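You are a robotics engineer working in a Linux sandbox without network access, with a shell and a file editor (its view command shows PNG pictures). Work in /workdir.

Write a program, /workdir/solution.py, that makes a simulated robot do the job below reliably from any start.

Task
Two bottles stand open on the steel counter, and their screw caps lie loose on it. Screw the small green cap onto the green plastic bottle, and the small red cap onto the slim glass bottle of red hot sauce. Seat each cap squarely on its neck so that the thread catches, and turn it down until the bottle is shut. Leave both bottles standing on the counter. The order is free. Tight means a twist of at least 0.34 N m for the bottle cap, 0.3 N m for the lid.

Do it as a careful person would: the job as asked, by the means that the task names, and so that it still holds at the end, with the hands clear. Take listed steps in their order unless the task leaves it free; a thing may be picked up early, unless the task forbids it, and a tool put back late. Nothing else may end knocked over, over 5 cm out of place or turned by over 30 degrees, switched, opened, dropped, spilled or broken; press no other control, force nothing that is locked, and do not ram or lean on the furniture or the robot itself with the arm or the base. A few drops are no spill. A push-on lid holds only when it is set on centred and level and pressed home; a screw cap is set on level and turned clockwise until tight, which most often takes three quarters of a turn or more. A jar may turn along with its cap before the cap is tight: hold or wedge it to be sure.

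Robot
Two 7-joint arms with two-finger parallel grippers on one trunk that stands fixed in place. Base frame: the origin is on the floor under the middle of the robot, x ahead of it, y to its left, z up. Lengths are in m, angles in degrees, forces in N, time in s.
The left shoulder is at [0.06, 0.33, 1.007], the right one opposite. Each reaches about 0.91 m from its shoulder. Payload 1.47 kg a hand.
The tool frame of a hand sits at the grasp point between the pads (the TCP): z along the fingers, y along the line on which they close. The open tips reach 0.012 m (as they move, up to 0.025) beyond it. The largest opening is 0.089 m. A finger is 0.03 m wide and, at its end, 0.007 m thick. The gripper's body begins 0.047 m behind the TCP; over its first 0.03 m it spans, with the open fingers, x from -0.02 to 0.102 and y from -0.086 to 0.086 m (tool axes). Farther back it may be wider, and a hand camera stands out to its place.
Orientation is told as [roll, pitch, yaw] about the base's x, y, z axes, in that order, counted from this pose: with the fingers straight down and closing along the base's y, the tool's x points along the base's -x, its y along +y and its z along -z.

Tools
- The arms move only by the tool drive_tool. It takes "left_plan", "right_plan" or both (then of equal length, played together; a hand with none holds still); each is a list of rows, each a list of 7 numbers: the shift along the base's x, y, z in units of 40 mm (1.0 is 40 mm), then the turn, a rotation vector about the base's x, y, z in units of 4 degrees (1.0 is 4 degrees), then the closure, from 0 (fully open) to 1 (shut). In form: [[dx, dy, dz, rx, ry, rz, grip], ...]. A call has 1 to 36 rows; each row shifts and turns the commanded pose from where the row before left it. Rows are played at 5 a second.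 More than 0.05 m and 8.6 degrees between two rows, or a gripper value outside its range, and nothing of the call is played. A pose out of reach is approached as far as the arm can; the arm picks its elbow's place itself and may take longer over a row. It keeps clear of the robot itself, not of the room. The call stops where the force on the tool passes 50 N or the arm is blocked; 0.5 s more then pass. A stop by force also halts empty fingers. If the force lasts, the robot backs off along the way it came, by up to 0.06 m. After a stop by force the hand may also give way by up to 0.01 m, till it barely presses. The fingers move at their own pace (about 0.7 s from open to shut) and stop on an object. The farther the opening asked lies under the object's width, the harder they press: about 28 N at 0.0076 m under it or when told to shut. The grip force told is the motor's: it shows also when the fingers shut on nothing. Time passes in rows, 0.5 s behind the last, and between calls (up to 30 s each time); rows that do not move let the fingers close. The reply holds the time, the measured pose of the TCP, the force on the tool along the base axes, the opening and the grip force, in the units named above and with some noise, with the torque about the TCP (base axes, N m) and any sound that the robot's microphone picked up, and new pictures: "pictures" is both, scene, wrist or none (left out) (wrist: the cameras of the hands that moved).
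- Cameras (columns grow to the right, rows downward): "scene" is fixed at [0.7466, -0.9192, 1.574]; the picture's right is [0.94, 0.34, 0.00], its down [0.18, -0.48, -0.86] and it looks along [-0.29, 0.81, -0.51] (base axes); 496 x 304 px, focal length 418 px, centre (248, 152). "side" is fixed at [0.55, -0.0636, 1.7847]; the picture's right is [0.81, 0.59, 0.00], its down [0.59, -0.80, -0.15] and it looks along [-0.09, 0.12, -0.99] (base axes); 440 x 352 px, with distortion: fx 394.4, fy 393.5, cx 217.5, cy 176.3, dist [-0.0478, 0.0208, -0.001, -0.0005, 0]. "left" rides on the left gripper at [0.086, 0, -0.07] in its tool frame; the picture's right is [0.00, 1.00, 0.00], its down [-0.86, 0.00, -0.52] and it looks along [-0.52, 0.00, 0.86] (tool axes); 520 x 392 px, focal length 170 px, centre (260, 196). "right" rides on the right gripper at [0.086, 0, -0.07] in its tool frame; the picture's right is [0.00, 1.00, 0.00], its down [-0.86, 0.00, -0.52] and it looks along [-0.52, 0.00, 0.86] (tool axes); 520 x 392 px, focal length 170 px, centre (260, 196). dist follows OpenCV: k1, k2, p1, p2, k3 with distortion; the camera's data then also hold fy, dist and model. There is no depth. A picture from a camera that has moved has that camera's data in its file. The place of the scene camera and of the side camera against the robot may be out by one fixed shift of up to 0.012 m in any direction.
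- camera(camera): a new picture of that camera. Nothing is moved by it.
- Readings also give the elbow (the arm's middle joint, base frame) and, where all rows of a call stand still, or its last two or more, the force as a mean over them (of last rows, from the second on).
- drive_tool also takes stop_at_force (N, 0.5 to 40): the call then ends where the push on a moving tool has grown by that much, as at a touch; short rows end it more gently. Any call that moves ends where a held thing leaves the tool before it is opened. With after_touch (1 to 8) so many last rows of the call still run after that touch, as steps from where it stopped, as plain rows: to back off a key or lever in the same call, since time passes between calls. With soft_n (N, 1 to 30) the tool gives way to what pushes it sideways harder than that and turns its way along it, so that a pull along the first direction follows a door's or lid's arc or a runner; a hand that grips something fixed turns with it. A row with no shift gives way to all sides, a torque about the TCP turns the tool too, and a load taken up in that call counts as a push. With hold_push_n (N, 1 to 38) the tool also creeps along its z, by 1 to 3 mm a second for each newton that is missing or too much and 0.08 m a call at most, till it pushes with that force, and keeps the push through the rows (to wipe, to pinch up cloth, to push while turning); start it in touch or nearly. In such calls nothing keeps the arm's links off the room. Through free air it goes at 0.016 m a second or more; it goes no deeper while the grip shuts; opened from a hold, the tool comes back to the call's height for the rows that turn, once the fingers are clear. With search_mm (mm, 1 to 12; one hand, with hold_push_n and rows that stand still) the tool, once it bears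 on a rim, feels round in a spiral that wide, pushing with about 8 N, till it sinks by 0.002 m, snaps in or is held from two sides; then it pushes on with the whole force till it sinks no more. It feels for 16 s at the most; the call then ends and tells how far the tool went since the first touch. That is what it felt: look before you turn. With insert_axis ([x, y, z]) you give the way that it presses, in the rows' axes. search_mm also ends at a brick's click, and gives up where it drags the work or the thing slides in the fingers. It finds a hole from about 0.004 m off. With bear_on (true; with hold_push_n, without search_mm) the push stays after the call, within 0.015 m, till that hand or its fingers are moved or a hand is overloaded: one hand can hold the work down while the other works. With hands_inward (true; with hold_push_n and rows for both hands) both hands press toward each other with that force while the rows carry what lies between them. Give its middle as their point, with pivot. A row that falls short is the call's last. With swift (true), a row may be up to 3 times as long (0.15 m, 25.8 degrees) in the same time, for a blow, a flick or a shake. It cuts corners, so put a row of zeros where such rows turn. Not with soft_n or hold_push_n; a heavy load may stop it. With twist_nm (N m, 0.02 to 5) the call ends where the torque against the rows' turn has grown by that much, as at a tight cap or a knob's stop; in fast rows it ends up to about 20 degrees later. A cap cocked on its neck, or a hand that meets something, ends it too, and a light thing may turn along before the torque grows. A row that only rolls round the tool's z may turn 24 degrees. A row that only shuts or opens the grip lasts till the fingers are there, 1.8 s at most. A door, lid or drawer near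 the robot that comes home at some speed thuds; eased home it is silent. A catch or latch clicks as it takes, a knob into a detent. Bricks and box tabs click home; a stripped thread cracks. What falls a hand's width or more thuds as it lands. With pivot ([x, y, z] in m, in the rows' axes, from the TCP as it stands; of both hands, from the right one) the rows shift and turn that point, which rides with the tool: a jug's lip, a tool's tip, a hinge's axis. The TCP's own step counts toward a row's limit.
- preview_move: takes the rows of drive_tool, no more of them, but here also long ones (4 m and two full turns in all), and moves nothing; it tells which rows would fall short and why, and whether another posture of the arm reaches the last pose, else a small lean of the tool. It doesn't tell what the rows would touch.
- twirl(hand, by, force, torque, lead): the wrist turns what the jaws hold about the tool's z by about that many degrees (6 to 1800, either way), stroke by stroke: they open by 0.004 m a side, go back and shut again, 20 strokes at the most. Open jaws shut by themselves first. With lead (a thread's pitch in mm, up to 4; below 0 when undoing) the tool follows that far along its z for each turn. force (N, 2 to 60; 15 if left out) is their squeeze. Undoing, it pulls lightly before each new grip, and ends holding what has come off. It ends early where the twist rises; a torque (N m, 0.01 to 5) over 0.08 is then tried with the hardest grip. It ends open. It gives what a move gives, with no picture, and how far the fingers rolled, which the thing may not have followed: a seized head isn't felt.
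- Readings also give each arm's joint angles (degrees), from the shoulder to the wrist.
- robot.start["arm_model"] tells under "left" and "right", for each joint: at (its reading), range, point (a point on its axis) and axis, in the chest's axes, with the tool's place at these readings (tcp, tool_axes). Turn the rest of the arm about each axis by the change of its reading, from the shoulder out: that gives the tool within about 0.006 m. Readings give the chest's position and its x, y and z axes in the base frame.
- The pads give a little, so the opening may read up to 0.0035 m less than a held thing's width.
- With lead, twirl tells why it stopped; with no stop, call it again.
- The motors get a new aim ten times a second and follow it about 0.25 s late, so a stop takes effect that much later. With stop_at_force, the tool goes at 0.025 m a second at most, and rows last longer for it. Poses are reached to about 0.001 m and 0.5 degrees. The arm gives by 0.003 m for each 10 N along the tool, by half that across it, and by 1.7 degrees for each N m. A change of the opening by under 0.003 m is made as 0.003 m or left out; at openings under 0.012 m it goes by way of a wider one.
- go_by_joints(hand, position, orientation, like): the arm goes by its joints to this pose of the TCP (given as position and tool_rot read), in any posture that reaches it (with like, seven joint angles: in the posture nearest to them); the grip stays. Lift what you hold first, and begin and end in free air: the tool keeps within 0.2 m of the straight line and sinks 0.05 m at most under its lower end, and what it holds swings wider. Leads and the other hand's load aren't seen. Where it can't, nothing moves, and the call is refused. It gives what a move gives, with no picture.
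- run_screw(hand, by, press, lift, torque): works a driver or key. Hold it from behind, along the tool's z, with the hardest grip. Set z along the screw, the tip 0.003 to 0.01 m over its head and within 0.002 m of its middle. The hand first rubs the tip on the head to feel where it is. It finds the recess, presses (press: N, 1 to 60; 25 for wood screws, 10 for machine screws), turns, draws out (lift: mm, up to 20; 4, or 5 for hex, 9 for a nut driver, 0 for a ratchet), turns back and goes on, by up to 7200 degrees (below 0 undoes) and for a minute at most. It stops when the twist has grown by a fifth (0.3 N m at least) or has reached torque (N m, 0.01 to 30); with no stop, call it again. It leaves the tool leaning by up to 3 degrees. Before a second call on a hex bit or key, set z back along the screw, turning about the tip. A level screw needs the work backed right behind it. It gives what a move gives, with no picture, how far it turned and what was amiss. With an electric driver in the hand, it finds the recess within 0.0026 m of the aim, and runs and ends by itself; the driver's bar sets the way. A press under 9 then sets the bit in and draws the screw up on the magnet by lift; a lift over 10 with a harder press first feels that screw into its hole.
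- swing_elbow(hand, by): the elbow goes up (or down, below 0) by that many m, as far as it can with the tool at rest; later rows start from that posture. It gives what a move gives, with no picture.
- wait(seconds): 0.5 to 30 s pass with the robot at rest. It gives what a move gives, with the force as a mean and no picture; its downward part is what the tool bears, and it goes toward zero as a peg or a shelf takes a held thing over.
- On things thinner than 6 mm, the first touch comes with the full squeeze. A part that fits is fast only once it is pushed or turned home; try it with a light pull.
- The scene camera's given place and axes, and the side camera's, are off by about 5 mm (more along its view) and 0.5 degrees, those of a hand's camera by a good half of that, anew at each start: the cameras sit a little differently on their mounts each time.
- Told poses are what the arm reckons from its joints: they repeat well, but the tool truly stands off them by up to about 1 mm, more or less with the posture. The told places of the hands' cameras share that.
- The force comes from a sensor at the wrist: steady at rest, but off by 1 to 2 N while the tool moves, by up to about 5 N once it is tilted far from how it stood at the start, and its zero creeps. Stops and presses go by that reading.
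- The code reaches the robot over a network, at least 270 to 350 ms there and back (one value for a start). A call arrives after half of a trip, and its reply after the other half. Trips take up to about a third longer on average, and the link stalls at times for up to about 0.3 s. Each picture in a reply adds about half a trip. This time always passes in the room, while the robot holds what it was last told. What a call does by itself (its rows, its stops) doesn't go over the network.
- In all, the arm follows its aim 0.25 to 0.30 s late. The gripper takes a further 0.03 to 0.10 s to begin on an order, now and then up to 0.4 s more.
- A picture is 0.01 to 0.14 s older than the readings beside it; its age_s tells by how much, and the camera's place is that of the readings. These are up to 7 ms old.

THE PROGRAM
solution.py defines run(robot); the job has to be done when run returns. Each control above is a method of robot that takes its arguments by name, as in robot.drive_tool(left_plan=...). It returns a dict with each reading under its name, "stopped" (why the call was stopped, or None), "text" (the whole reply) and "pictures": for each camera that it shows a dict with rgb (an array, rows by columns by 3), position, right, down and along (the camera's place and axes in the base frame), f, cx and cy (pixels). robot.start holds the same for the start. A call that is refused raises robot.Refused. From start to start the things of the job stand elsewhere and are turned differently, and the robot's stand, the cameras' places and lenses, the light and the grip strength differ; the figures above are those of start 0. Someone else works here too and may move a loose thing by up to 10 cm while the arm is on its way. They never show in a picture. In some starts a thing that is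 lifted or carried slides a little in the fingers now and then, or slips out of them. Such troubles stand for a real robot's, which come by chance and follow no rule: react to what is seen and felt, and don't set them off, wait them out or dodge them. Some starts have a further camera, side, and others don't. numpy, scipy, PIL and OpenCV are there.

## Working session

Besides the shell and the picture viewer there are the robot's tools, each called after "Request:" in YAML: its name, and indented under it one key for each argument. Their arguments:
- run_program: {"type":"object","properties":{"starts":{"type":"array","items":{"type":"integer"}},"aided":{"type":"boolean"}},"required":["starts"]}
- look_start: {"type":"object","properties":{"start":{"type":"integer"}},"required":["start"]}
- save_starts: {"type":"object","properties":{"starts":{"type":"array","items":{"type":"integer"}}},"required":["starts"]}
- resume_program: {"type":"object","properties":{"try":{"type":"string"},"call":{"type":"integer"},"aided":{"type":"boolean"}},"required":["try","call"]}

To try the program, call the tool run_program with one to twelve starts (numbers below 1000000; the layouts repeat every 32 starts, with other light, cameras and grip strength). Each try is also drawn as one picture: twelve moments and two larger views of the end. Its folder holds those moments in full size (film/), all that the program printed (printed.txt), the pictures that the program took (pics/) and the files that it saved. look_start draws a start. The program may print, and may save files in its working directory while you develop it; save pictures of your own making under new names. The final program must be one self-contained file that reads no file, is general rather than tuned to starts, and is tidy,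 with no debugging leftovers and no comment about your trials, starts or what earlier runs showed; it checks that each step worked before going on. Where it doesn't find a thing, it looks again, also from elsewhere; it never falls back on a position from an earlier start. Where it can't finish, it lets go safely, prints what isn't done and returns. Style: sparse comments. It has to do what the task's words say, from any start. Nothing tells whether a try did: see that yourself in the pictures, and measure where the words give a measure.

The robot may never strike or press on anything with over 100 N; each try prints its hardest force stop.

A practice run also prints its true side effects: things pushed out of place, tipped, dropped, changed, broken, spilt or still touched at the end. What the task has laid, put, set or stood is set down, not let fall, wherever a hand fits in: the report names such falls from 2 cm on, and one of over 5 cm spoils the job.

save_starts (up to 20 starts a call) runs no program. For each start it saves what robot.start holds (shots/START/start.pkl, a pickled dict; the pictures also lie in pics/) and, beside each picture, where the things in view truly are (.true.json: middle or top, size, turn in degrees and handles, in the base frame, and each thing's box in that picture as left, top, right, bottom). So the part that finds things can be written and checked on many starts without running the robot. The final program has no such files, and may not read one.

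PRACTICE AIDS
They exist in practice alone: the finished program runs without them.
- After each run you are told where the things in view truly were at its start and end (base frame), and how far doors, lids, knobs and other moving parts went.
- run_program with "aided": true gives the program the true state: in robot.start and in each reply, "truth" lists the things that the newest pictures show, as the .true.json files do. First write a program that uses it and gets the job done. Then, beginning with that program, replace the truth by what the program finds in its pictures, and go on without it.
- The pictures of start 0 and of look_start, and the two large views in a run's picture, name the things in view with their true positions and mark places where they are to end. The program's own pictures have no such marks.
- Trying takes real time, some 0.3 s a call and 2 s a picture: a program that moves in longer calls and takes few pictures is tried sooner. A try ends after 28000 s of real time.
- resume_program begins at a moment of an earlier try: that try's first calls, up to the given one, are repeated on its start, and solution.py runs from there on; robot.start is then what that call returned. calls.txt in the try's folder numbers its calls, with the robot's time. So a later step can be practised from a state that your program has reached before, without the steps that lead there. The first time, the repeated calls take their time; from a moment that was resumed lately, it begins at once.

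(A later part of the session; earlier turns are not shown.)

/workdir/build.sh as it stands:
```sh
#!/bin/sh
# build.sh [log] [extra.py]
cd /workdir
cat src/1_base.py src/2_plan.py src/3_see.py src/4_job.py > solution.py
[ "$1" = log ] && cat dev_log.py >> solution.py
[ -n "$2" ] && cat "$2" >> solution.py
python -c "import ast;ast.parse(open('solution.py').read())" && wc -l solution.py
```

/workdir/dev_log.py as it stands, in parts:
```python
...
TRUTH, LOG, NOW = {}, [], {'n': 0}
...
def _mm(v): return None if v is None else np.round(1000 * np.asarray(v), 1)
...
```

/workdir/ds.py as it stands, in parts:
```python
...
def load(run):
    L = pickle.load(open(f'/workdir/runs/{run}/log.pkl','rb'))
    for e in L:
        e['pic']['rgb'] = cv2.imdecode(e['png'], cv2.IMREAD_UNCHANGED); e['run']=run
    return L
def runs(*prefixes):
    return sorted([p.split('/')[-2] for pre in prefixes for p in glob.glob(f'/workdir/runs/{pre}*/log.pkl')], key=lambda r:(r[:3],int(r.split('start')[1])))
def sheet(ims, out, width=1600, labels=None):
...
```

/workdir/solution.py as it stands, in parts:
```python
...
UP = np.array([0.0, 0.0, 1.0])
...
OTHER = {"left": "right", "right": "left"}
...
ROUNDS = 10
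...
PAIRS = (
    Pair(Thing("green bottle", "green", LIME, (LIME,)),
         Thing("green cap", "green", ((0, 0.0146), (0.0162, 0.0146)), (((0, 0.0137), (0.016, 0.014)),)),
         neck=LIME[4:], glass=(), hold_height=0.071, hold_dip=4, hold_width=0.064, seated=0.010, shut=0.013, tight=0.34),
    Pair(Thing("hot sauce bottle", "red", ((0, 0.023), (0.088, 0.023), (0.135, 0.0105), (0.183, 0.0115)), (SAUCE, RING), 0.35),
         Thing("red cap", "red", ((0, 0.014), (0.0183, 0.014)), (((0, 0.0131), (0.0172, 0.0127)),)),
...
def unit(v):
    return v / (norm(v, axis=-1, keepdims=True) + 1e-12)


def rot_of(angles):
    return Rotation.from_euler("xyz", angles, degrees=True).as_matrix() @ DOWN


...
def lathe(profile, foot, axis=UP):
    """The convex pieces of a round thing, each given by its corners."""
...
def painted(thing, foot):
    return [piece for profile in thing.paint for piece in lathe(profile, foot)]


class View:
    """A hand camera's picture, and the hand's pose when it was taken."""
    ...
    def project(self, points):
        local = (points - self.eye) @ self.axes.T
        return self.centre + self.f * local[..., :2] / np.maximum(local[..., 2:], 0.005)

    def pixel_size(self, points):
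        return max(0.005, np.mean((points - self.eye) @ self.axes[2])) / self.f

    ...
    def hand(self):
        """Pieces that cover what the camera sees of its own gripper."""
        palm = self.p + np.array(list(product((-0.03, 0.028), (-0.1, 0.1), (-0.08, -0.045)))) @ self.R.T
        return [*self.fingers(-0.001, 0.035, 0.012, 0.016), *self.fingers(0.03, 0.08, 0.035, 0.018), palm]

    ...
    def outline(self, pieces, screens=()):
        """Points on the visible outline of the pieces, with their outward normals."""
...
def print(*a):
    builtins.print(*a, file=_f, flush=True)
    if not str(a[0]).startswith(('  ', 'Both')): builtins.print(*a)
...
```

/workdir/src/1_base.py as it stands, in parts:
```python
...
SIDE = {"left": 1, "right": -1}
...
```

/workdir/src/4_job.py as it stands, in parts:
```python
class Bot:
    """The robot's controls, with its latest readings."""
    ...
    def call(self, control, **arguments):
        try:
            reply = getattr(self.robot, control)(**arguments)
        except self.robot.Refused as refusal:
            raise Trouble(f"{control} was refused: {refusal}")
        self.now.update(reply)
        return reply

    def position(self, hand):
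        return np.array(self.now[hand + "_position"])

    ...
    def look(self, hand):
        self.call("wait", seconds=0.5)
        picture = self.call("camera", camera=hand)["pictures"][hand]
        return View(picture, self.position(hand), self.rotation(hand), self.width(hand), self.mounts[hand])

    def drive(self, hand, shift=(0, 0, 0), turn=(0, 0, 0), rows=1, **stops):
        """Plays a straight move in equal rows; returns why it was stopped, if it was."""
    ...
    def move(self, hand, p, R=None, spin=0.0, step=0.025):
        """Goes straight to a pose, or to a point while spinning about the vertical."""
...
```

```bash
cd /workdir && export OMP_NUM_THREADS=1
cat > a1.py <<'E'
import ds, numpy as np, re, sys
from solution import *
for run in ds.runs(*sys.argv[1:]):
    if run=='020_start5': continue
    L=ds.load(run); txt=open(f'runs/{run}/dev.txt').read()
    lows={int(m[1]):(float(m[2]),float(m[3])) for m in re.finditer(r'lower (\d+) \w+ ([\d.]+) went ([-\d.]+)',txt)}
    rim=None
    for e in L:
        for name,thing,args,out in e['uses']:
            h=e['hand']; R=rot_of(e['now'][h+'_tool_rot'])
            if name=='locate_rim': rim=out; b=thing; rimtrue=np.array(e['truth'][b]['centre'])
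            if name=='locate_cap' and out is not None:
                for c in (e['call']+1,e['call']+2,e['call']+3):
                    if c in lows and lows[c][0]>14 and not any(e['call']<f['call']<c for f in L):
                        tc=np.array(e['truth'][thing]['centre']); tb=np.array(e['truth'][b]['centre'])
                        A=np.array([R[:,1], unit(R[:,2]*(1,1,0))])
                        o=OTHER[h]
                        print(run, thing[:5], 'moved' if c>e['call']+1 else '     ', 'true', np.round(1000*A@(tc-tb),1), 'est', np.round(1000*A@(out-rim),1), 'rim err', np.round(1000*A@(rim-tb),1),'cap err', np.round(1000*A@(out-tc),1), 'bmove',np.round(1000*A@(tb-rimtrue),1), lows[c], 'OK' if lows[c][1]>10 else '')
E
python a1.py 019 020; python - <<'E'
import sys; sys.path.insert(0,'/workdir')
import ds
L=ds.load('020_start1'); print(L[20]['truth'])
E
```

```text
019_start0 green moved true [1.3 0.1] est [0.2 0.5] rim err [1.4 0. ] cap err [0.2 0.4] bmove [0. 0.] (17.0, 13.4) OK
019_start0 red c       true [-0.1 -1. ] est [-0.4 -0.3] rim err [-0.4 -0.3] cap err [-0.6  0.4] bmove [0. 0.] (18.8, 14.9) OK
020_start1 green       true [-1.  -1.9] est [ 0.  -0.2] rim err [ 0.2 -2.1] cap err [ 1.2 -0.4] bmove [0. 0.] (16.9, 3.3) 
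020_start1 green moved true [ 0.3 -1.3] est [0.8 0.9] rim err [ 0.2 -2.1] cap err [0.7 0.2] bmove [0. 0.] (17.0, 12.8) OK
020_start1 red c       true [-1.1  4. ] est [-0.3 -0.1] rim err [-0.6  1.7] cap err [ 0.2 -2.4] bmove [0. 0.] (16.9, 0.5) 
020_start1 red c       true [-0.1  5. ] est [0.1 1.5] rim err [-0.6  1.7] cap err [-0.4 -1.8] bmove [0. 0.] (18.8, 2.0) 
020_start1 red c       true [-0.1  2. ] est [ 0.2 -1.3] rim err [-0.6  1.7] cap err [-0.3 -1.6] bmove [0. 0.] (19.3, 2.4) 
020_start1 red c       true [-1.1  3. ] est [-0.3 -0.1] rim err [-0.6  1.7] cap err [ 0.1 -1.4] bmove [0. 0.] (18.2, 1.6) 
020_start1 red c       true [-1.1  6. ] est [-0.2  2.4] rim err [-0.6  1.7] cap err [ 0.3 -1.9] bmove [0. 0.] (18.2, 3.2) 
020_start1 red c       true [-1.1  1. ] est [-0.2 -2.4] rim err [-0.6  1.7] cap err [ 0.3 -1.7] bmove [0. 0.] (17.9, 12.8) OK
020_start2 green       true [-0.5 -2. ] est [ 0.2 -0.2] rim err [0.2 0. ] cap err [0.9 1.9] bmove [0. 0.] (17.6, 13.6) OK
020_start2 red c       true [-0.7 -1. ] est [0.1 0.1] rim err [ 1. -1.] cap err [1.7 0.1] bmove [0. 0.] (17.4, 1.7) 
020_start2 red c       true [-1.5  0.1] est [-0.   1.8] rim err [ 1. -1.] cap err [2.5 0.7] bmove [0. 0.] (18.2, 14.3) OK
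020_start3 red c moved true [-0.8 -0.8] est [-3.1  0.5] rim err [-0.8 -1.1] cap err [-3.1  0.2] bmove [0. 0.] (18.5, 2.3) 
020_start3 red c       true [-0.2  0. ] est [-0.2  1.4] rim err [-0.8 -1.1] cap err [-0.9  0.3] bmove [0. 0.] (18.1, 13.2) OK
020_start3 green       true [ 1.  -0.1] est [0.2 0.1] rim err [ 0.1 -0.1] cap err [-0.7  0.1] bmove [0. 0.] (15.9, 12.4) OK
020_start4 red c       true [-0.8 -1.2] est [0.4 0.1] rim err [-0.5 -1.1] cap err [0.8 0.3] bmove [0. 0.] (18.0, 3.0) 
020_start4 red c       true [-0.1  0. ] est [0.1 1.7] rim err [-0.5 -1.1] cap err [-0.2  0.7] bmove [0. 0.] (19.1, 15.8) OK
020_start4 green       true [ 0.4 -1.2] est [-0.1 -0.3] rim err [-0.9 -0.1] cap err [-1.4  0.9] bmove [0. 0.] (16.9, 13.0) OK
020_start6 red c moved true [-1.2 -1.3] est [-0.1 -0.8] rim err [ 0.1 -0.4] cap err [1.2 0.1] bmove [0. 0.] (18.5, 14.5) OK
020_start6 green       true [ 0.9 -1.1] est [-0.2  0.2] rim err [-1.   0.4] cap err [-2.1  1.7] bmove [-0.  0.] (16.5, 12.6) OK
020_start7 red c moved true [0.3 0. ] est [1.2 0.4] rim err [1.7 0.6] cap err [2.6 1. ] bmove [-0.  0.] (18.5, 11.1) OK
020_start7 red c       true [0.3 2.2] est [0.2 1.4] rim err [2.5 1. ] cap err [2.4 0.1] bmove [-0.9 -0.4] (17.9, 0.1) 
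020_start7 red c       true [ 0.7 -0.9] est [-0.1 -1.3] rim err [2.5 1. ] cap err [1.8 0.6] bmove [-0.9 -0.4] (17.8, 0.0) 
020_start7 red c       true [-0.2  0.9] est [-0.4  0.1] rim err [2.5 1. ] cap err [2.4 0.3] bmove [-0.9 -0.4] (18.8, 12.0) OK
020_start7 red c       true [0.7 3.6] est [0.2 2.6] rim err [2.5 1. ] cap err [2.  0.1] bmove [-0.9 -0.4] (19.5, 1.1) 
020_start7 red c       true [ 0.1 -2.2] est [-0.2 -2.7] rim err [2.4 1. ] cap err [2.1 0.6] bmove [-0.9 -0.4] (18.0, 0.0) 
020_start7 red c       true [-0.7 -0.4] est [-0.1 -0.5] rim err [1.6 0.6] cap err [2.2 0.6] bmove [0. 0.] (18.7, 12.2) OK
020_start7 red c       true [-0.9 -1.9] est [-0.3 -0.2] rim err [ 1.3 -0.4] cap err [1.8 1.3] bmove [0. 0.] (19.3, 4.0) 
020_start7 red c       true [0.3 0. ] est [-0.   1.5] rim err [ 1.3 -0.5] cap err [0.9 1.1] bmove [0. 0.] (18.2, 14.8) OK
020_start7 green       true [-0.2 -0.9] est [ 0.2 -0.2] rim err [1.1 0.2] cap err [1.5 0.9] bmove [-0.9 -0.3] (16.9, 13.3) OK
020_start8 green       true [ 0.6 -0.7] est [0.3 0.1] rim err [0.2 0.3] cap err [-0.1  1.1] bmove [0. 0.] (17.1, 12.9) OK
020_start8 red c moved true [-1.1 -0.6] est [-1.1  0.1] rim err [-0.   0.6] cap err [-0.   1.3] bmove [0. 0.] (18.5, 13.4) OK
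020_start9 green       true [-0.1 -1. ] est [-0.2 -0.4] rim err [-0.6 -0.7] cap err [-0.7 -0.1] bmove [0. 0.] (17.2, 13.5) OK
020_start10 red c moved true [-0.6  1.9] est [ 0.6 -0.1] rim err [-0.9  1.5] cap err [ 0.4 -0.5] bmove [ 0.3 -1. ] (18.5, 1.6) 
020_start10 red c       true [-0.8  2.9] est [-0.  1.] rim err [-0.9  1.5] cap err [-0.  -0.4] bmove [ 0.3 -1. ] (18.2, 0.9) 
020_start10 red c       true [-1.3  0.7] est [ 0.1 -1. ] rim err [-0.9  1.5] cap err [ 0.5 -0.2] bmove [ 0.3 -1. ] (17.9, 0.8) 
020_start10 red c       true [-0.6  1.9] est [ 0.3 -0.2] rim err [-0.9  1.5] cap err [ 0.  -0.6] bmove [ 0.3 -1. ] (19.0, 1.6) 
020_start10 red c       true [-0.4  5.1] est [0.1 2.9] rim err [-0.9  1.5] cap err [-0.4 -0.6] bmove [ 0.3 -1. ] (18.9, 1.6) 
020_start10 red c       true [-0.8 -1.2] est [-0.  -2.6] rim err [-0.9  1.5] cap err [-0.1  0.1] bmove [ 0.3 -1. ] (18.9, 1.5) 
020_start10 red c       true [-0.3  1. ] est [ 0.4 -0.2] rim err [-0.9  1.5] cap err [-0.2  0.3] bmove [ 0.3 -1. ] (19.1, 1.6) 
020_start10 green       true [-0.5  1.9] est [-0.4 -0.1] rim err [-0.2  1.5] cap err [-0.1 -0.5] bmove [0. 0.] (17.0, 12.7) OK
020_start11 red c       true [-0.3 -3.2] est [ 0.3 -0.2] rim err [-0.2 -2.1] cap err [0.4 0.9] bmove [0.7 1.2] (18.8, 4.1) 
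020_start11 red c       true [ 0.2 -1. ] est [0.  1.7] rim err [-0.2 -2.1] cap err [-0.4  0.6] bmove [0.7 1.2] (19.1, 4.6) 
020_start11 red c moved true [ 0.  -4.1] est [-0.7 -1.5] rim err [-0.2 -2.1] cap err [-0.9  0.5] bmove [0.7 1.2] (18.5, 3.6) 
020_start11 red c       true [-1.5 -2.4] est [-0.1  0.5] rim err [-0.2 -2.1] cap err [1.2 0.9] bmove [0.7 1.2] (18.9, 4.3) 
020_start11 red c       true [ 0.2 -1. ] est [-0.1  2.3] rim err [-0.2 -2.1] cap err [-0.5  1.2] bmove [0.7 1.2] (18.9, 15.5) OK
020_start11 green       true [ 0.2 -0.9] est [-0.2 -0.1] rim err [ 0.2 -1.3] cap err [-0.2 -0.6] bmove [-0.5  0.9] (16.7, 13.2) OK
020_start12 green       true [-0.9  0.7] est [-0.3 -0.1] rim err [-0.9  0.6] cap err [-0.3 -0.2] bmove [-0.  -1.4] (15.9, 12.2) OK
020_start12 red c       true [0.1 0. ] est [0.2 0.2] rim err [-0.5 -0.6] cap err [-0.5 -0.5] bmove [ 0.8 -0.6] (18.3, 14.5) OK
{'green bottle': {'name': 'lime juice bottle', 'centre': [0.559, 0.019, 0.872], 'size': [0.066, 0.064, 0.143], 'yaw': -168.0, 'tilt': 0, 'foot_top_z': [0.8, 0.943]}, 'hot sauce bottle': {'name': 'hot sauce bottle', 'centre': [0.477, 0.135, 0.891], 'size': [0.046, 0.046, 0.183], 'yaw': -16.0, 'tilt': 0, 'foot_top_z': [0.8, 0.983]}, 'red cap': {'name': 'lid', 'centre': [0.53, 0.23, 0.809], 'size': [0.028, 0.028, 0.018], 'yaw': 180.0, 'tilt': 0, 'foot_top_z': [0.8, 0.818]}, 'green cap': {'name': 'bottle cap', 'centre': [0.557, 0.019, 0.955], 'size': [0.029, 0.029, 0.016], 'yaw': -160.0, 'tilt': 0, 'foot_top_z': [0.947, 0.963]}}
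```

```bash
cd /workdir && export OMP_NUM_THREADS=1 && python - <<'E'
import ds, cv2, numpy as np
from solution import *
L=ds.load('020_start5'); ims=[];lab=[]
for i in (21,22,23,34,35,36,71,72,73):
    e=L[i]; h=e['hand']; v=View(e['pic'],np.array(e['now'][h+'_position']),rot_of(e['now'][h+'_tool_rot']),e['now'][h+'_grip_width'],e['mount'])
    c=np.array(e['truth']['red cap']['centre']); u=v.project(c); r=int(0.03/v.pixel_size(c))
    im=cv2.getRectSubPix(e['pic']['rgb'],(2*r,2*r),tuple(u)); ims.append(cv2.resize(im,(330,330),interpolation=cv2.INTER_CUBIC)); lab.append(i)
    print(i,e['truth']['red cap'])
ds.sheet(ims,'v/a.png',1000,lab)
E
```

```text
21 {'name': 'lid', 'centre': [0.53, 0.23, 0.809], 'size': [0.028, 0.028, 0.018], 'yaw': 180.0, 'tilt': 0, 'foot_top_z': [0.8, 0.818]}
22 {'name': 'lid', 'centre': [0.53, 0.23, 0.809], 'size': [0.028, 0.028, 0.018], 'yaw': 180.0, 'tilt': 0, 'foot_top_z': [0.8, 0.818]}
23 {'name': 'lid', 'centre': [0.53, 0.23, 0.809], 'size': [0.028, 0.028, 0.018], 'yaw': 180.0, 'tilt': 0, 'foot_top_z': [0.8, 0.818]}
34 {'name': 'lid', 'centre': [0.5, 0.193, 0.809], 'size': [0.028, 0.028, 0.018], 'yaw': 105.0, 'tilt': 180, 'foot_top_z': [0.8, 0.818]}
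35 {'name': 'lid', 'centre': [0.5, 0.193, 0.809], 'size': [0.028, 0.028, 0.018], 'yaw': 105.0, 'tilt': 180, 'foot_top_z': [0.8, 0.818]}
36 {'name': 'lid', 'centre': [0.5, 0.193, 0.809], 'size': [0.028, 0.028, 0.018], 'yaw': 105.0, 'tilt': 180, 'foot_top_z': [0.8, 0.818]}
71 {'name': 'lid', 'centre': [0.5, 0.196, 0.809], 'size': [0.028, 0.028, 0.018], 'yaw': 106.0, 'tilt': 180, 'foot_top_z': [0.8, 0.818]}
72 {'name': 'lid', 'centre': [0.5, 0.196, 0.809], 'size': [0.028, 0.028, 0.018], 'yaw': 106.0, 'tilt': 180, 'foot_top_z': [0.8, 0.818]}
73 {'name': 'lid', 'centre': [0.5, 0.196, 0.809], 'size': [0.028, 0.028, 0.018], 'yaw': 106.0, 'tilt': 180, 'foot_top_z': [0.8, 0.818]}
```

View /workdir/v/a.png

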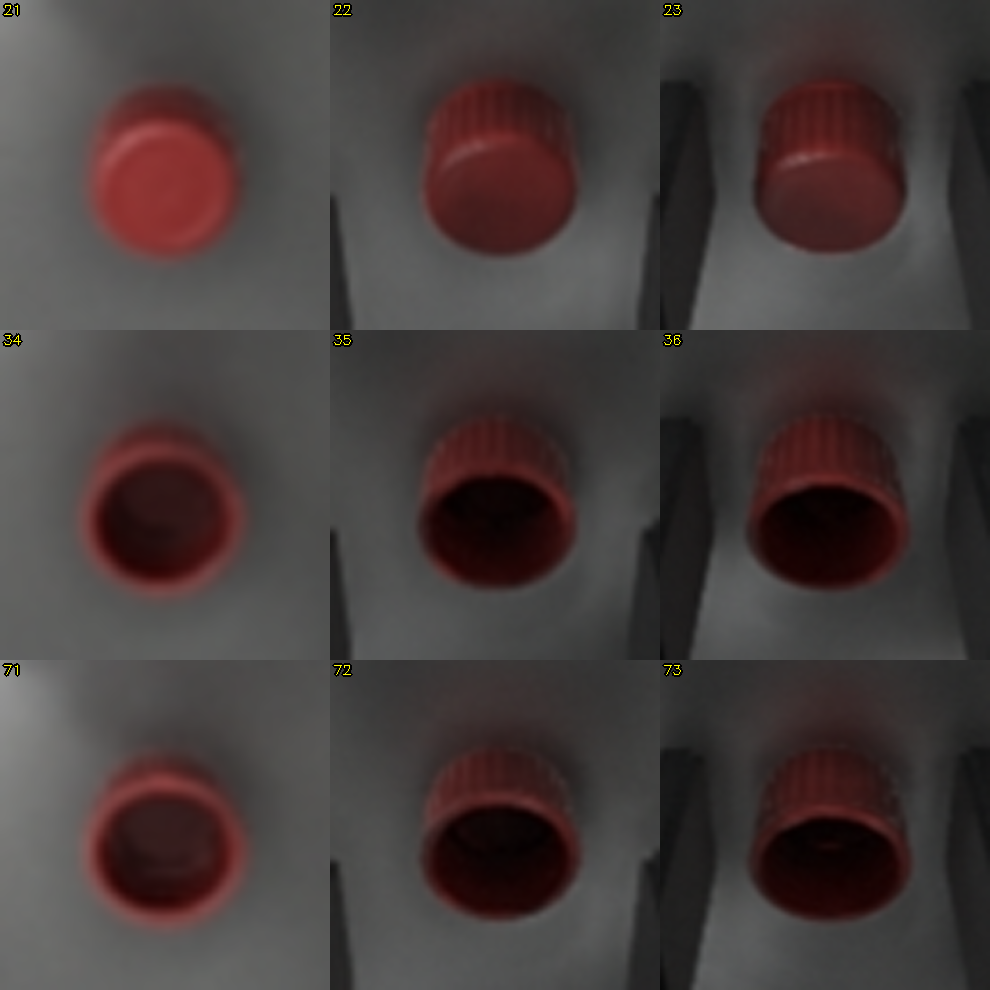

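```bash
cd /workdir && export OMP_NUM_THREADS=1 && sed -n 5,32p runs/020_start7/dev.txt | cut -c1-120; grep -h locate_rim runs/020_*/dev.txt | awk '{print $6,$7,$8,$9,$10,$11,$12,$13,$14}' | head -40 | column -c 200; ls runs/020_start7; sed -n 28,34p runs/020_start7/calls.txt | cut -c1-400
```

```text
  step 14 red cap right -25.0 [-0.05  0.    0.  ] lift 0.004 True
   view 4 call 17 locate hot sauce bottle q 0.59 [0.5 0.1 0.5]
   view 5 call 20 locate hot sauce bottle q 0.69 [0.6 1.2 2.1]
   view 6 call 23 locate hot sauce bottle q 0.63 [0.6 0.9 1.7]
   view 7 call 26 locate hot sauce bottle q 0.48 [0.5 1.7 0.1]
   lower 31 right 8.0 went 0.1 True
   view 8 call 34 locate hot sauce bottle q 0.47 [ 0.5  1.3 -0.1]
   view 9 call 38 locate_rim hot sauce bottle q 0.81 [-1.   1.4  0.7]
   view 10 call 43 locate red cap q 0.77 [ 0.1  0.7 -0.2]
   view 11 call 46 locate red cap q 0.71 [ 1.   0.3 -0.1]
   lower 48 left 37.0 went 28.9 True
   view 12 call 50 locate red cap q 0.64 [ 0.6  0.5 -0.2]
   view 13 call 57 locate_cap red cap q 0.02 None
   lower 58 left 7.0 went 7.2 False
   view 14 call 60 locate_cap red cap q 0.68 [-0.7  1.7  0.9]
   view 15 call 63 locate_cap red cap q 0.47 [-0.1  2.1  0.5]
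   view 16 call 66 locate_cap red cap q 0.44 [4.2 1.8 0. ]
   view 17 call 69 locate_cap red cap q 0.52 [1.5 2.2 0.1]
   view 18 call 72 locate_cap red cap q 0.43 [2.3 1.  1. ]
   view 19 call 75 locate_cap red cap q 0.49 [1.9 2.6 0.9]
   lower 77 left 18.5 went 11.1 True
   lower 78 left 7.4 went 0.0 True
   view 20 call 81 locate_cap red cap q 0.45 [1.6 2.  0.4]
   view 21 call 84 locate_cap red cap q 0.51 [2.  2.4 1.2]
   view 22 call 87 locate_cap red cap q 0.45 [2.  1.8 1. ]
   view 23 call 90 locate_cap red cap q 0.48 [2.1 2.4 0.1]
   lower 91 left 17.9 went 0.1 True
   view 24 call 94 locate_cap red cap q 0.43 [2.6 2.6 0.2]
calls.txt
dev.txt
film
film.png
log.pkl
pics
printed.txt
solution.py
28 61.1 s drive_tool
29 62.6 s drive_tool
30 64.5 s drive_tool
31 66.1 s drive_tool
32 67.6 s drive_tool
33 69.0 s wait
34 69.4 s camerabash: column: command not found
```

```bash
cd /workdir && export OMP_NUM_THREADS=1 && cat > a2.py <<'E'
import ds, cv2, numpy as np, sys
from solution import *
ims=[];lab=[]
for spec in sys.argv[1:]:
    run,idx=spec.split(':'); L=ds.load(run)
    for i in map(int,idx.split(',')):
        e=L[i]; h=e['hand']; v=View(e['pic'],np.array(e['now'][h+'_position']),rot_of(e['now'][h+'_tool_rot']),e['now'][h+'_grip_width'],e['mount'])
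        name,thing,args,out=e['uses'][-1]
        pair=[p for p in PAIRS if thing in (p.cap.name,p.bottle.name)][0]
        c=np.array(e['truth'][pair.bottle.name]['centre'])+pair.bottle.height/2*UP
        u=v.project(c); W,H=200,150; S=2.5
        x0,y0=int(u[0]-W/2),max(0,int(u[1]-H*0.55))
        im=cv2.resize(e['pic']['rgb'][y0:y0+H,x0:x0+W],None,fx=S,fy=S,interpolation=cv2.INTER_CUBIC)
        if out is not None:
            pcs=painted(pair.cap,out) if name=='locate_cap' else lathe(pair.neck,out-pair.bottle.height*UP)
            pts,_=v.outline(pcs,v.hand())
            for p in v.project(pts)[::3]: cv2.circle(im,(int((p[0]-x0+.5)*S),int((p[1]-y0+.5)*S)),1,(0,255,255),-1)
        ims.append(im); lab.append(f'{run} {i}')
        print(run,i,out,e['truth'][pair.cap.name]['centre'],e['truth'][pair.cap.name]['tilt'],e['truth'][pair.bottle.name]['centre'],e['truth'][pair.bottle.name]['tilt'], e['now'][OTHER[h]+'_position'])
ds.sheet(ims,'v/a.png',1500,lab)
E
python a2.py 020_start7:9,14,15,16,17,19 020_start3:14,16,17
```

```text
020_start7 9 [ 0.514  -0.0805  0.9825] [0.58, 0.28, 0.809] 0 [0.514, -0.079, 0.892] 0 [0.3009, 0.6007, 1.15]
020_start7 14 [ 0.513  -0.0829  0.9922] [0.513, -0.081, 1.002] 0 [0.514, -0.079, 0.891] 0 [0.5134, -0.0815, 1.0189]
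020_start7 15 [ 0.5136 -0.0811  0.9857] [0.514, -0.079, 0.995] 1 [0.514, -0.079, 0.891] 0 [0.5142, -0.079, 1.0118]
020_start7 16 [ 0.5144 -0.0797  0.99  ] [0.515, -0.078, 0.995] 0 [0.514, -0.079, 0.891] 0 [0.5148, -0.0783, 1.012]
020_start7 17 [ 0.5132 -0.081   0.9834] [0.514, -0.079, 0.991] 0 [0.514, -0.079, 0.891] 0 [0.514, -0.0786, 1.0075]
020_start7 19 [ 0.5138 -0.0818  0.9857] [0.514, -0.079, 0.993] 0 [0.514, -0.079, 0.891] 0 [0.5146, -0.0793, 1.0091]
020_start3 14 [ 0.4012 -0.0877  0.9892] [0.401, -0.088, 0.996] 1 [0.401, -0.089, 0.891] 0 [0.4022, -0.0878, 1.0112]
020_start3 16 [ 0.3976 -0.09    0.9873] [0.397, -0.09, 0.995] 1 [0.401, -0.089, 0.891] 0 [0.3985, -0.0903, 1.01]
020_start3 17 [ 0.401  -0.0871  0.9868] [0.4, -0.087, 0.994] 1 [0.401, -0.089, 0.891] 0 [0.401, -0.088, 1.0097]
```

View /workdir/v/a.png

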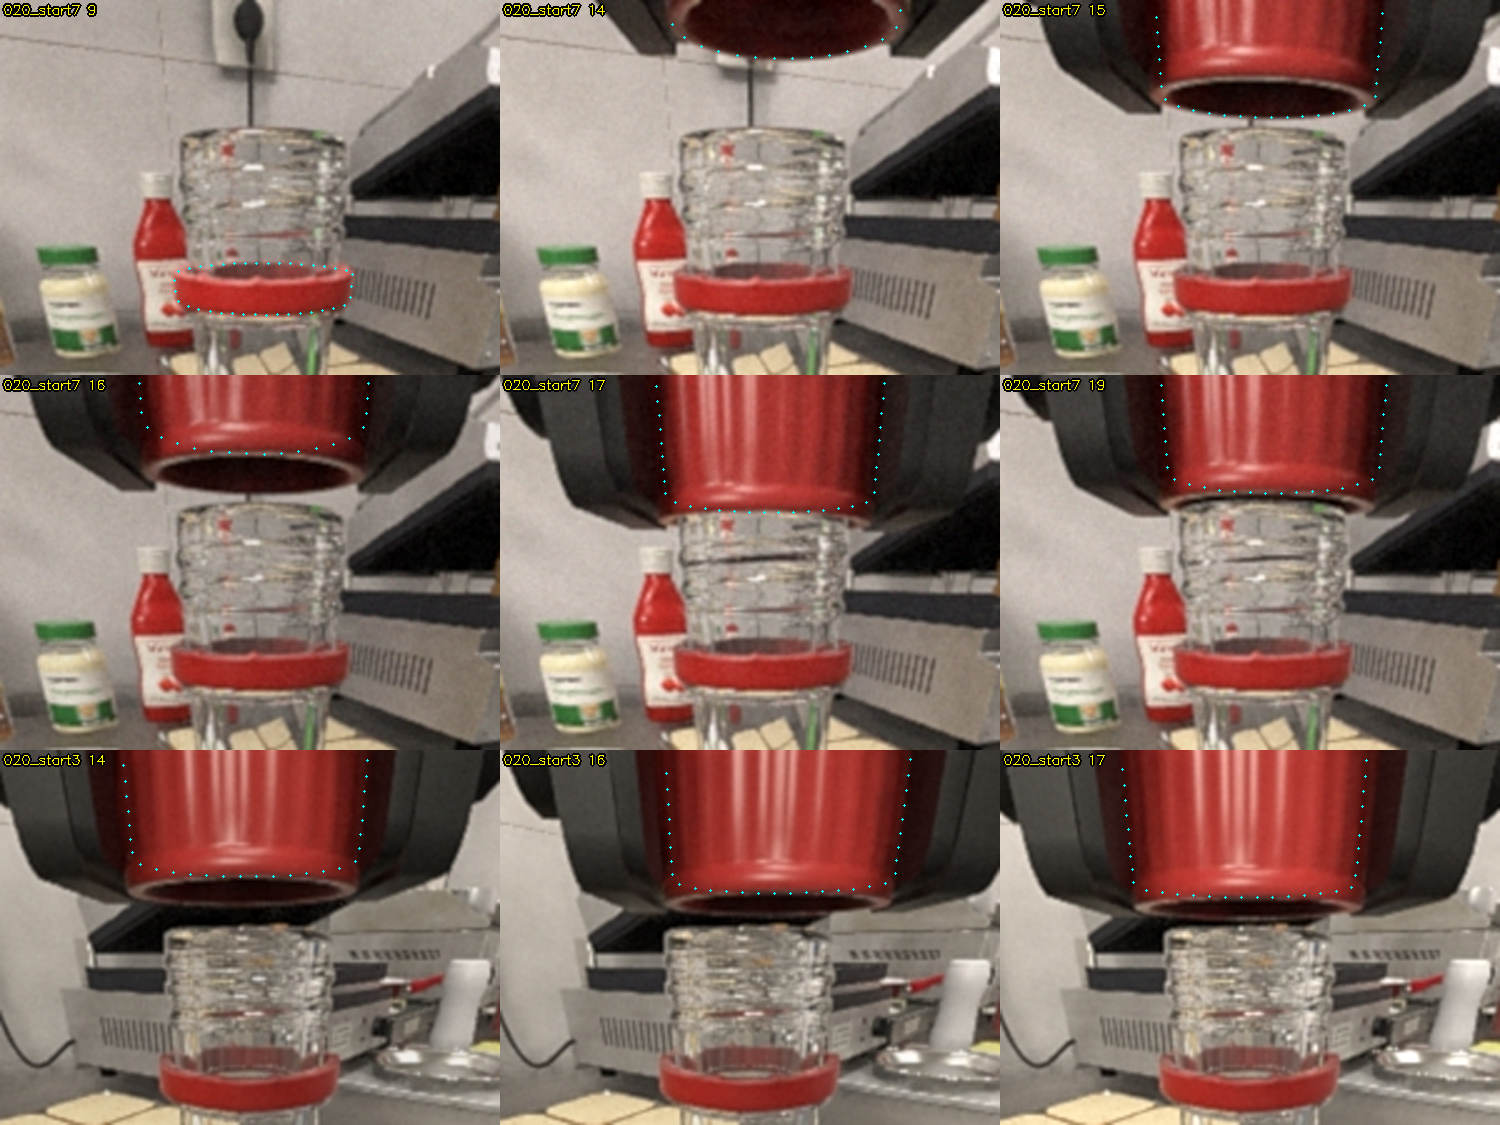

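```bash
cd /workdir && cat x2.py | head -40; sed -n 8,16p runs/020_start1/dev.txt; grep -n "red cap" runs/020_start1/dev.txt | sed -n 1,9p
```

```text
import pickle
def run(robot):
    bot = Bot(robot); f = open('dev.txt', 'w'); np.set_printoptions(precision=3, suppress=True, linewidth=200)
    bot.call('wait', seconds=0.5)
    hand = min(OTHER, key=bot.width); bot.closure = {h: 1.0 for h in OTHER}
    p0, R = bot.position(hand), bot.rotation(hand); H = bot.rotation(OTHER[hand]); deep, lat = unit(H[:, 2] * (1, 1, 0)), H[:, 1]
    for a, b in [(0, 0), (1, 0), (-1, 0), (1.5, 0), (-1.5, 0), (2, 0), (-2, 0), (3, 0), (-3, 0), (0, 1), (0, -1), (0, 1.5), (0, -1.5), (0, 2.5), (0, -2.5), (2, 2), (-2, 2)]:
        bot.move(hand, p0 + (a * deep + b * lat) / 1000 - 0.004 * UP, R)
        bot.call('wait', seconds=0.5); t0, f0, s = np.array(bot.now[hand + '_torque']), np.array(bot.now[hand + '_wrist_force']), bot.position(hand)
        bot.lower(hand, 0.009, 3)
        t1, f1 = np.array(bot.now[hand + '_torque']) - t0, np.array(bot.now[hand + '_wrist_force']) - f0
        e = bot.position(hand); msg = f'{a} {b} start {np.round([(s - p0) @ deep * 1000, (s - p0) @ lat * 1000], 1)} end {np.round([(e - p0) @ deep * 1000, (e - p0) @ lat * 1000, (e - p0)[2] * 1000], 1)} F {f1} T {t1}'
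        if e[2] - p0[2] > -0.0105:
            bot.drive(hand, rows=3, hold_push_n=5); t1, f1 = np.array(bot.now[hand + '_torque']) - t0, np.array(bot.now[hand + '_wrist_force']) - f0
            c = np.cross(UP, t1) / max(f1[2], .5)
            msg += f' | push z {(bot.position(hand) - p0)[2] * 1000:.1f} F {f1} T {t1} contact {np.round([c @ deep * 1000, c @ lat * 1000], 1)}'
        print(msg, file=f, flush=True)
        bot.move(hand, at_height(bot.position(hand), p0[2] - 0.003), R, step=0.005)
   view 6 call 23 locate green bottle q 0.65 [ 0.4  0.5 -2.2]
   view 7 call 26 locate green bottle q 0.61 [ 0.3  0.5 -2.2]
   view 8 call 30 locate_rim green bottle q 0.49 [-0.9  0.4 -2. ]
   view 9 call 35 locate green cap q 0.75 [-1.8  1.3 -0.1]
   view 10 call 38 locate green cap q 0.68 [-0.2  0.8 -0.1]
   lower 40 right 37.0 went 29.9 True
   view 11 call 42 locate green cap q 0.61 [ 0.1  0.6 -0.1]
   view 12 call 49 locate_cap green cap q 0.55 [-0.8  1.   0.1]
   view 13 call 52 locate_cap green cap q 0.52 [-0.3 -1.1  0.5]
4:   view 3 call 12 search red cap q 0.02 [-2.3 -1.1  0.1]
32:  step 100 red cap right 0.0 [ 0.    -0.025  0.   ] lift 0.004 True
40:   view 31 call 129 locate red cap q 0.78 [-2.6  0.8 -0.2]
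41:   view 32 call 132 locate red cap q 0.74 [-1.   0.4 -0.1]
43:   view 33 call 136 locate red cap q 0.66 [-1.   1.  -0.1]
44:   view 34 call 143 locate_cap red cap q 0.81 [-1.  -0.  -1.7]
45:   view 35 call 146 locate_cap red cap q 0.53 [ 1.8 -0.1 -1.7]
46:   view 36 call 149 locate_cap red cap q 0.54 [-0.1  0.3 -1.9]
47:   view 37 call 152 locate_cap red cap q 0.51 [ 1.5  0.5 -1.7]
```

```bash
cd /workdir && cat > x3.py <<'E'
def run(robot):
    pics = dict(robot.start.get('pictures') or {})
    for h in OTHER: pics[h] = robot.camera(camera=h)['pictures'][h]
    st = dict(robot.start); st.update(robot.wait(seconds=0.5)); st['pictures'] = pics
    robot.start = st
    bot = Bot(robot)
    hand = min(OTHER, key=bot.width); bot.closure = {h: 1.0 for h in OTHER}
    p0 = bot.position(hand); j7 = bot.now[hand + '_joint angles'][6]; s = -np.sign(j7) * SIDE[hand]
    print('  j7', j7)
    for spin in (90 * s, -90 * s):
        bot.move(hand, p0, spin=spin)
        for up in (0.015, 0, -0.008):
            bot.move(hand, p0 + up * UP); bot.look(hand)
        bot.move(hand, p0)
    pickle.dump(LOG, open('log.pkl', 'wb'))
E
./build.sh log x3.py
```

```text
1077 solution.py
```

Request:
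resume_program:
  try: "runs/020_start1"
  call: 141
  aided: true

```text
start 1: the program ran to its end; ended at 273 s after 25 calls; force stops 0; side effects: hot sauce is still touched; hot sauce/cap is still touched; picture: runs/021_start1/film.png
truly, at the start (base frame, m): lime juice bottle middle [0.559, 0.019, 0.871], turned -168.0 degrees; hot sauce bottle middle [0.477, 0.135, 0.891], turned -16.0 degrees; lid middle [0.53, 0.23, 0.809], turned 180.0 degrees; bottle cap middle [0.53, -0.23, 0.808], turned 180.0 degrees
truly, at the end (base frame, m): lime juice bottle middle [0.558, 0.018, 0.871], turned -161.0 degrees; hot sauce bottle middle [0.475, 0.11, 0.891], turned -16.0 degrees; lid middle [0.479, 0.111, 1.011], turned 150.0 degrees; bottle cap middle [0.558, 0.018, 0.938], turned -62.0 degrees; slice of tomato middle [0.745, 0.09, 0.808], turned 180.0 degrees; slice of tomato middle [0.745, 0.16, 0.808], turned -140.0 degrees; slice of tomato middle [0.745, 0.23, 0.808], turned -100.0 degrees; salad tray middle [0.805, 0.185, 0.807], turned 180.0 degrees; slice of cucumber middle [0.815, 0.08, 0.807], turned 180.0 degrees; slice of cucumber middle [0.82, 0.135, 0.807], turned -130.0 degrees; slice of cucumber middle [0.815, 0.19, 0.807], turned -80.0 degrees; right counter drawer middle [0.604, -0.153, 0.676], slid to 0.0 (shut 0.0, open 0.38); left counter drawer middle [0.604, 0.382, 0.676], slid to 0.0 (shut 0.0, open 0.38); slice of cheese middle [0.8, -0.075, 0.811]; slice of cheese middle [0.8, -0.075, 0.808]; side plate middle [0.8, -0.075, 0.81], turned 180.0 degrees
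truly, parts that move: right counter drawer slides from 0 (shut) to 380 (open) mm: 0 at the start, 0 to 0 on the way, 0 at the end; left counter drawer slides from 0 (shut) to 380 (open) mm: 0 at the start, 0 to 0 on the way, 0 at the end
```

Request:
resume_program:
  try: "runs/020_start1"
  call: 47
  aided: true

```text
start 1: the program ran to its end; ended at 120 s after 25 calls; force stops 0; side effects: lime bottle is still touched; lime bottle/cap is still touched; picture: runs/022_start1/film.png
truly, at the start (base frame, m): lime juice bottle middle [0.559, 0.019, 0.871], turned -168.0 degrees; hot sauce bottle middle [0.477, 0.135, 0.891], turned -16.0 degrees; lid middle [0.53, 0.23, 0.809], turned 180.0 degrees; bottle cap middle [0.53, -0.23, 0.808], turned 180.0 degrees
truly, at the end (base frame, m): lime juice bottle middle [0.559, 0.019, 0.872], turned -168.0 degrees; hot sauce bottle middle [0.477, 0.135, 0.891], turned -16.0 degrees; bottle cap middle [0.557, 0.018, 0.97], turned -160.0 degrees; slice of tomato middle [0.745, 0.09, 0.808], turned 180.0 degrees; lid middle [0.53, 0.23, 0.809], turned 180.0 degrees; slice of tomato middle [0.745, 0.16, 0.808], turned -140.0 degrees; right counter drawer middle [0.604, -0.153, 0.676], slid to 0.0 (shut 0.0, open 0.38); slice of cheese middle [0.8, -0.075, 0.811]; slice of cheese middle [0.8, -0.075, 0.808]; side plate middle [0.8, -0.075, 0.81], turned 180.0 degrees; slice of cucumber middle [0.815, 0.08, 0.807], turned 180.0 degrees; slice of tomato middle [0.745, 0.23, 0.808], turned -100.0 degrees; slice of cucumber middle [0.82, 0.135, 0.807], turned -130.0 degrees; salad tray middle [0.805, 0.185, 0.807], turned 180.0 degrees; slice of cucumber middle [0.815, 0.19, 0.807], turned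 -80.0 degrees; slice of cucumber middle [0.88, 0.085, 0.807], turned -30.0 degrees
truly, parts that move: right counter drawer slides from 0 (shut) to 380 (open) mm: 0 at the start, 0 to 0 on the way, 0 at the end
```

```bash
cd /workdir && export OMP_NUM_THREADS=1 && python - <<'E'
import ds, cv2, numpy as np
ims=[]
for r in ('021_start1','022_start1'):
    for e in ds.load(r):
        ims.append(cv2.resize(e['pic']['rgb'][130:270,210:310],None,fx=2.6,fy=2.6,interpolation=cv2.INTER_CUBIC))
ds.sheet(ims,'v/a.png',1570)
E
```

```text
(no output)
```

View /workdir/v/a.png

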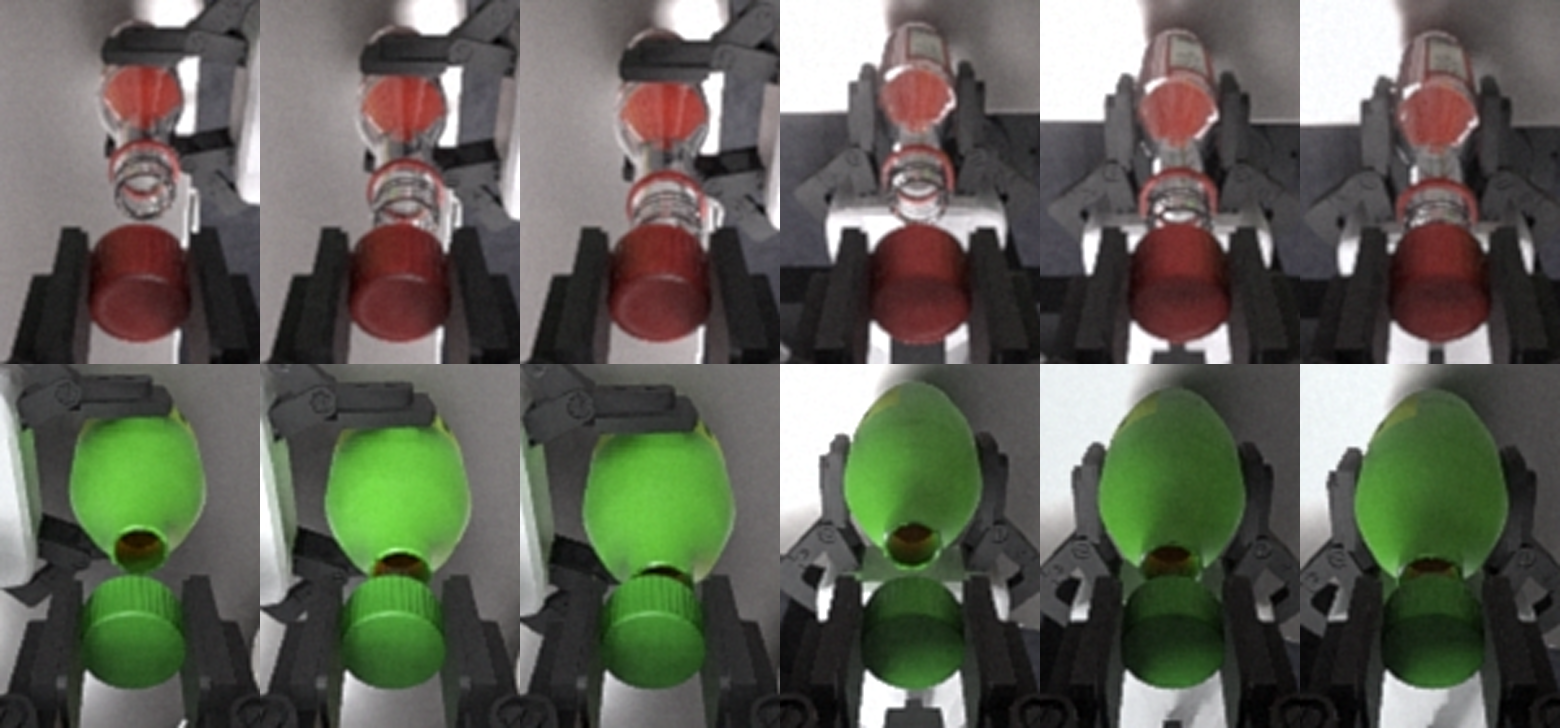

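```bash
cd /workdir && cat > xhead.py <<'E'
def resumed(robot):
    pics = {h: robot.camera(camera=h)['pictures'][h] for h in OTHER}
    st = dict(robot.start); st.update(robot.wait(seconds=0.5)); st['pictures'] = pics
    robot.start = st
    return robot
E
cat xhead.py > x3.py; cat >> x3.py <<'E'
def run(robot):
    bot = Bot(resumed(robot))
    hand = min(OTHER, key=bot.width); bot.closure = {h: 1.0 for h in OTHER}
    bot.move(hand, bot.position(hand) + 0.02 * UP)
    p0 = bot.position(hand)
    def say(tag): print('  ', tag, _mm(bot.position(hand) - p0), bot.now[hand + '_tool_rot'], bot.now[hand + '_wrist_force'], bot.now['time_s'])
    for k in range(3): bot.drive(hand); say('still')
    bot.call('wait', seconds=1); say('wait')
    for k in range(4):
        bot.drive(hand, -0.015 * UP, rows=10, stop_at_force=3); say('down')
        bot.drive(hand, 0.015 * UP, rows=3); say('up')
    for d in (0.0003, 0.0003, 0.0003, -0.0005, -0.0005, 0.001, -0.001):
        bot.drive(hand, (d, 0, 0)); say(d)
    for k in range(3):
        bot.drive(hand, (0.01, 0.01, 0)); say('out'); bot.move(hand, p0); say('move'); bot.move(hand, p0); say('move')
    for k in range(2):
        bot.move(hand, p0, spin=90); say('spin'); bot.move(hand, p0, spin=-90); say('spin'); bot.move(hand, p0); say('move')
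    builtins.print('.' * 1500)
E
./build.sh log x3.py
```

```text
1085 solution.py
```

Request:
resume_program:
  try: "runs/020_start1"
  call: 141

```text
start 1: the program ran to its end; ended at 302 s after 38 calls; force stops 0; side effects: hot sauce is still touched; hot sauce/cap is still touched; picture: runs/023_start1/film.png
truly, at the start (base frame, m): lime juice bottle middle [0.559, 0.019, 0.871], turned -168.0 degrees; hot sauce bottle middle [0.477, 0.135, 0.891], turned -16.0 degrees; lid middle [0.53, 0.23, 0.809], turned 180.0 degrees; bottle cap middle [0.53, -0.23, 0.808], turned 180.0 degrees
truly, at the end (base frame, m): lime juice bottle middle [0.558, 0.018, 0.871], turned -161.0 degrees; hot sauce bottle middle [0.475, 0.11, 0.891], turned -16.0 degrees; lid middle [0.479, 0.111, 1.03], turned 150.0 degrees; bottle cap middle [0.558, 0.018, 0.938], turned -62.0 degrees; slice of tomato middle [0.745, 0.09, 0.808], turned 180.0 degrees; slice of tomato middle [0.745, 0.16, 0.808], turned -140.0 degrees; slice of tomato middle [0.745, 0.23, 0.808], turned -100.0 degrees; salad tray middle [0.805, 0.185, 0.807], turned 180.0 degrees; slice of cucumber middle [0.815, 0.08, 0.807], turned 180.0 degrees; slice of cucumber middle [0.82, 0.135, 0.807], turned -130.0 degrees; slice of cucumber middle [0.815, 0.19, 0.807], turned -80.0 degrees; right counter drawer middle [0.604, -0.153, 0.676], slid to 0.0 (shut 0.0, open 0.38); left counter drawer middle [0.604, 0.382, 0.676], slid to 0.0 (shut 0.0, open 0.38); slice of cheese middle [0.8, -0.075, 0.811]; slice of cheese middle [0.8, -0.075, 0.808]; side plate middle [0.8, -0.075, 0.81], turned 180.0 degrees
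truly, parts that move: right counter drawer slides from 0 (shut) to 380 (open) mm: 0 at the start, 0 to 0 on the way, 0 at the end; left counter drawer slides from 0 (shut) to 380 (open) mm: 0 at the start, 0 to 0 on the way, 0 at the end
............................................................................................................................................................................................................................................................................................................................................................................................................................................................................................................................................................................................................................................................................................................................................................................................................................................................................................................................................................................................................................................................................................................................................................................................................................................................................................................................................................................................................................................................................................................................................................
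```

```bash
cd /workdir && cat runs/023_start1/dev.txt
```

```text
   still [ 0.2 -0.2  0.7] [-0.3, 0.2, -179.8] [-0.2, -0.1, 0.3] 248.9
   still [ 0.2 -0.3  0.8] [-0.3, 0.2, -179.8] [-0.2, -0.1, 0.3] 250.0
   still [ 0.2 -0.3  0.7] [-0.3, 0.2, -179.8] [-0.3, -0.1, 0.3] 251.0
   wait [ 0.2 -0.2  0.8] [-0.3, 0.2, -179.8] [-0.2, 0.0, 0.2] 252.8
   down [  0.1  -0.3 -14.9] [-0.3, 0.2, -179.8] [0.2, 0.2, 0.3] 255.6
   up [-0.1 -0.3  0.3] [-0.3, 0.3, -179.8] [0.0, 0.0, 0.2] 257.1
   down [  0.2  -0.4 -14.8] [-0.3, 0.2, -179.8] [-0.2, -0.1, 0.6] 259.9
   up [-0.1 -0.4  0.6] [-0.3, 0.3, -179.8] [0.0, 0.0, 0.3] 261.4
   down [  0.2  -0.5 -14.5] [-0.3, 0.2, -179.8] [0.2, 0.1, 0.7] 264.2
   up [ 0.  -0.7  1. ] [-0.3, 0.3, -179.8] [-0.1, 0.3, 0.4] 265.6
   down [  0.1  -0.8 -14.9] [-0.3, 0.2, -179.8] [-0.2, 0.2, 0.6] 268.5
   up [ 0.1 -0.6  0.9] [-0.3, 0.3, -179.8] [-0.2, 0.1, 0.4] 269.9
   0.0003 [1.  0.  0.7] [-0.3, 0.2, -179.8] [-0.1, 0.2, 0.4] 271.0
   0.0003 [ 1.  -0.1  0.7] [-0.3, 0.2, -179.8] [-0.1, 0.2, 0.4] 272.2
   0.0003 [ 1.  -0.1  0.7] [-0.3, 0.2, -179.8] [-0.1, 0.1, 0.4] 273.3
   -0.0005 [ 0.9 -0.1  0.7] [-0.3, 0.2, -179.8] [-0.1, 0.2, 0.3] 274.4
   -0.0005 [-0.1 -0.8  0.5] [-0.3, 0.3, -179.8] [-0.1, 0.2, 0.4] 275.5
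   0.001 [1.  0.2 0.5] [-0.3, 0.2, -179.8] [-0.1, 0.1, 0.4] 276.5
   -0.001 [ 0.1 -0.4  0.6] [-0.3, 0.2, -179.8] [-0.1, 0.2, 0.3] 277.5
   out [10.3  9.9  0.8] [-0.3, 0.2, -179.8] [0.1, -0.2, 0.6] 278.6
   move [-0.2  0.7 -0.9] [-0.3, 0.3, -179.8] [0.1, 0.2, 0.2] 279.7
   move [-0.2 -1.2  0.7] [-0.3, 0.2, -179.8] [0.1, 0.2, 0.4] 280.7
   out [10.1  9.1  0.9] [-0.3, 0.3, -179.8] [0.0, 0.0, 0.3] 281.8
   move [ 0.   0.  -0.5] [-0.3, 0.2, -179.8] [0.1, 0.2, 0.5] 282.8
   move [ 0.   0.3 -0.4] [-0.3, 0.3, -179.8] [0.0, 0.1, 0.3] 283.9
   out [10.6  9.8  0.5] [-0.3, 0.2, -179.8] [-0.2, 0.1, 0.3] 284.9
   move [-0.6 -0.1 -0.4] [-0.3, 0.2, -179.8] [0.0, 0.0, 0.3] 286.0
   move [-0.7  0.1 -0.3] [-0.3, 0.2, -179.8] [-0.1, 0.1, 0.3] 287.1
   spin [1.  0.3 0.1] [-0.1, 0.4, -89.9] [-0.2, -0.1, 0.5] 290.4
   spin [-0.1  0.5 -0.3] [-0.3, 0.3, -179.9] [-0.2, -0.3, 0.6] 293.7
   move [ 0.6 -0.3  0.9] [-0.3, 0.3, -179.8] [0.2, -0.1, 0.6] 294.7
   spin [ 0.3 -0.4 -0.8] [-0.2, 0.4, -90.0] [0.1, 0.0, 0.5] 298.0
   spin [-0.1  0.3  1. ] [-0.1, 0.0, -179.8] [0.0, 0.0, 0.6] 301.2
   move [ 0.1  0.2 -0.2] [-0.1, 0.0, -179.7] [-0.1, 0.1, 0.7] 302.3
```

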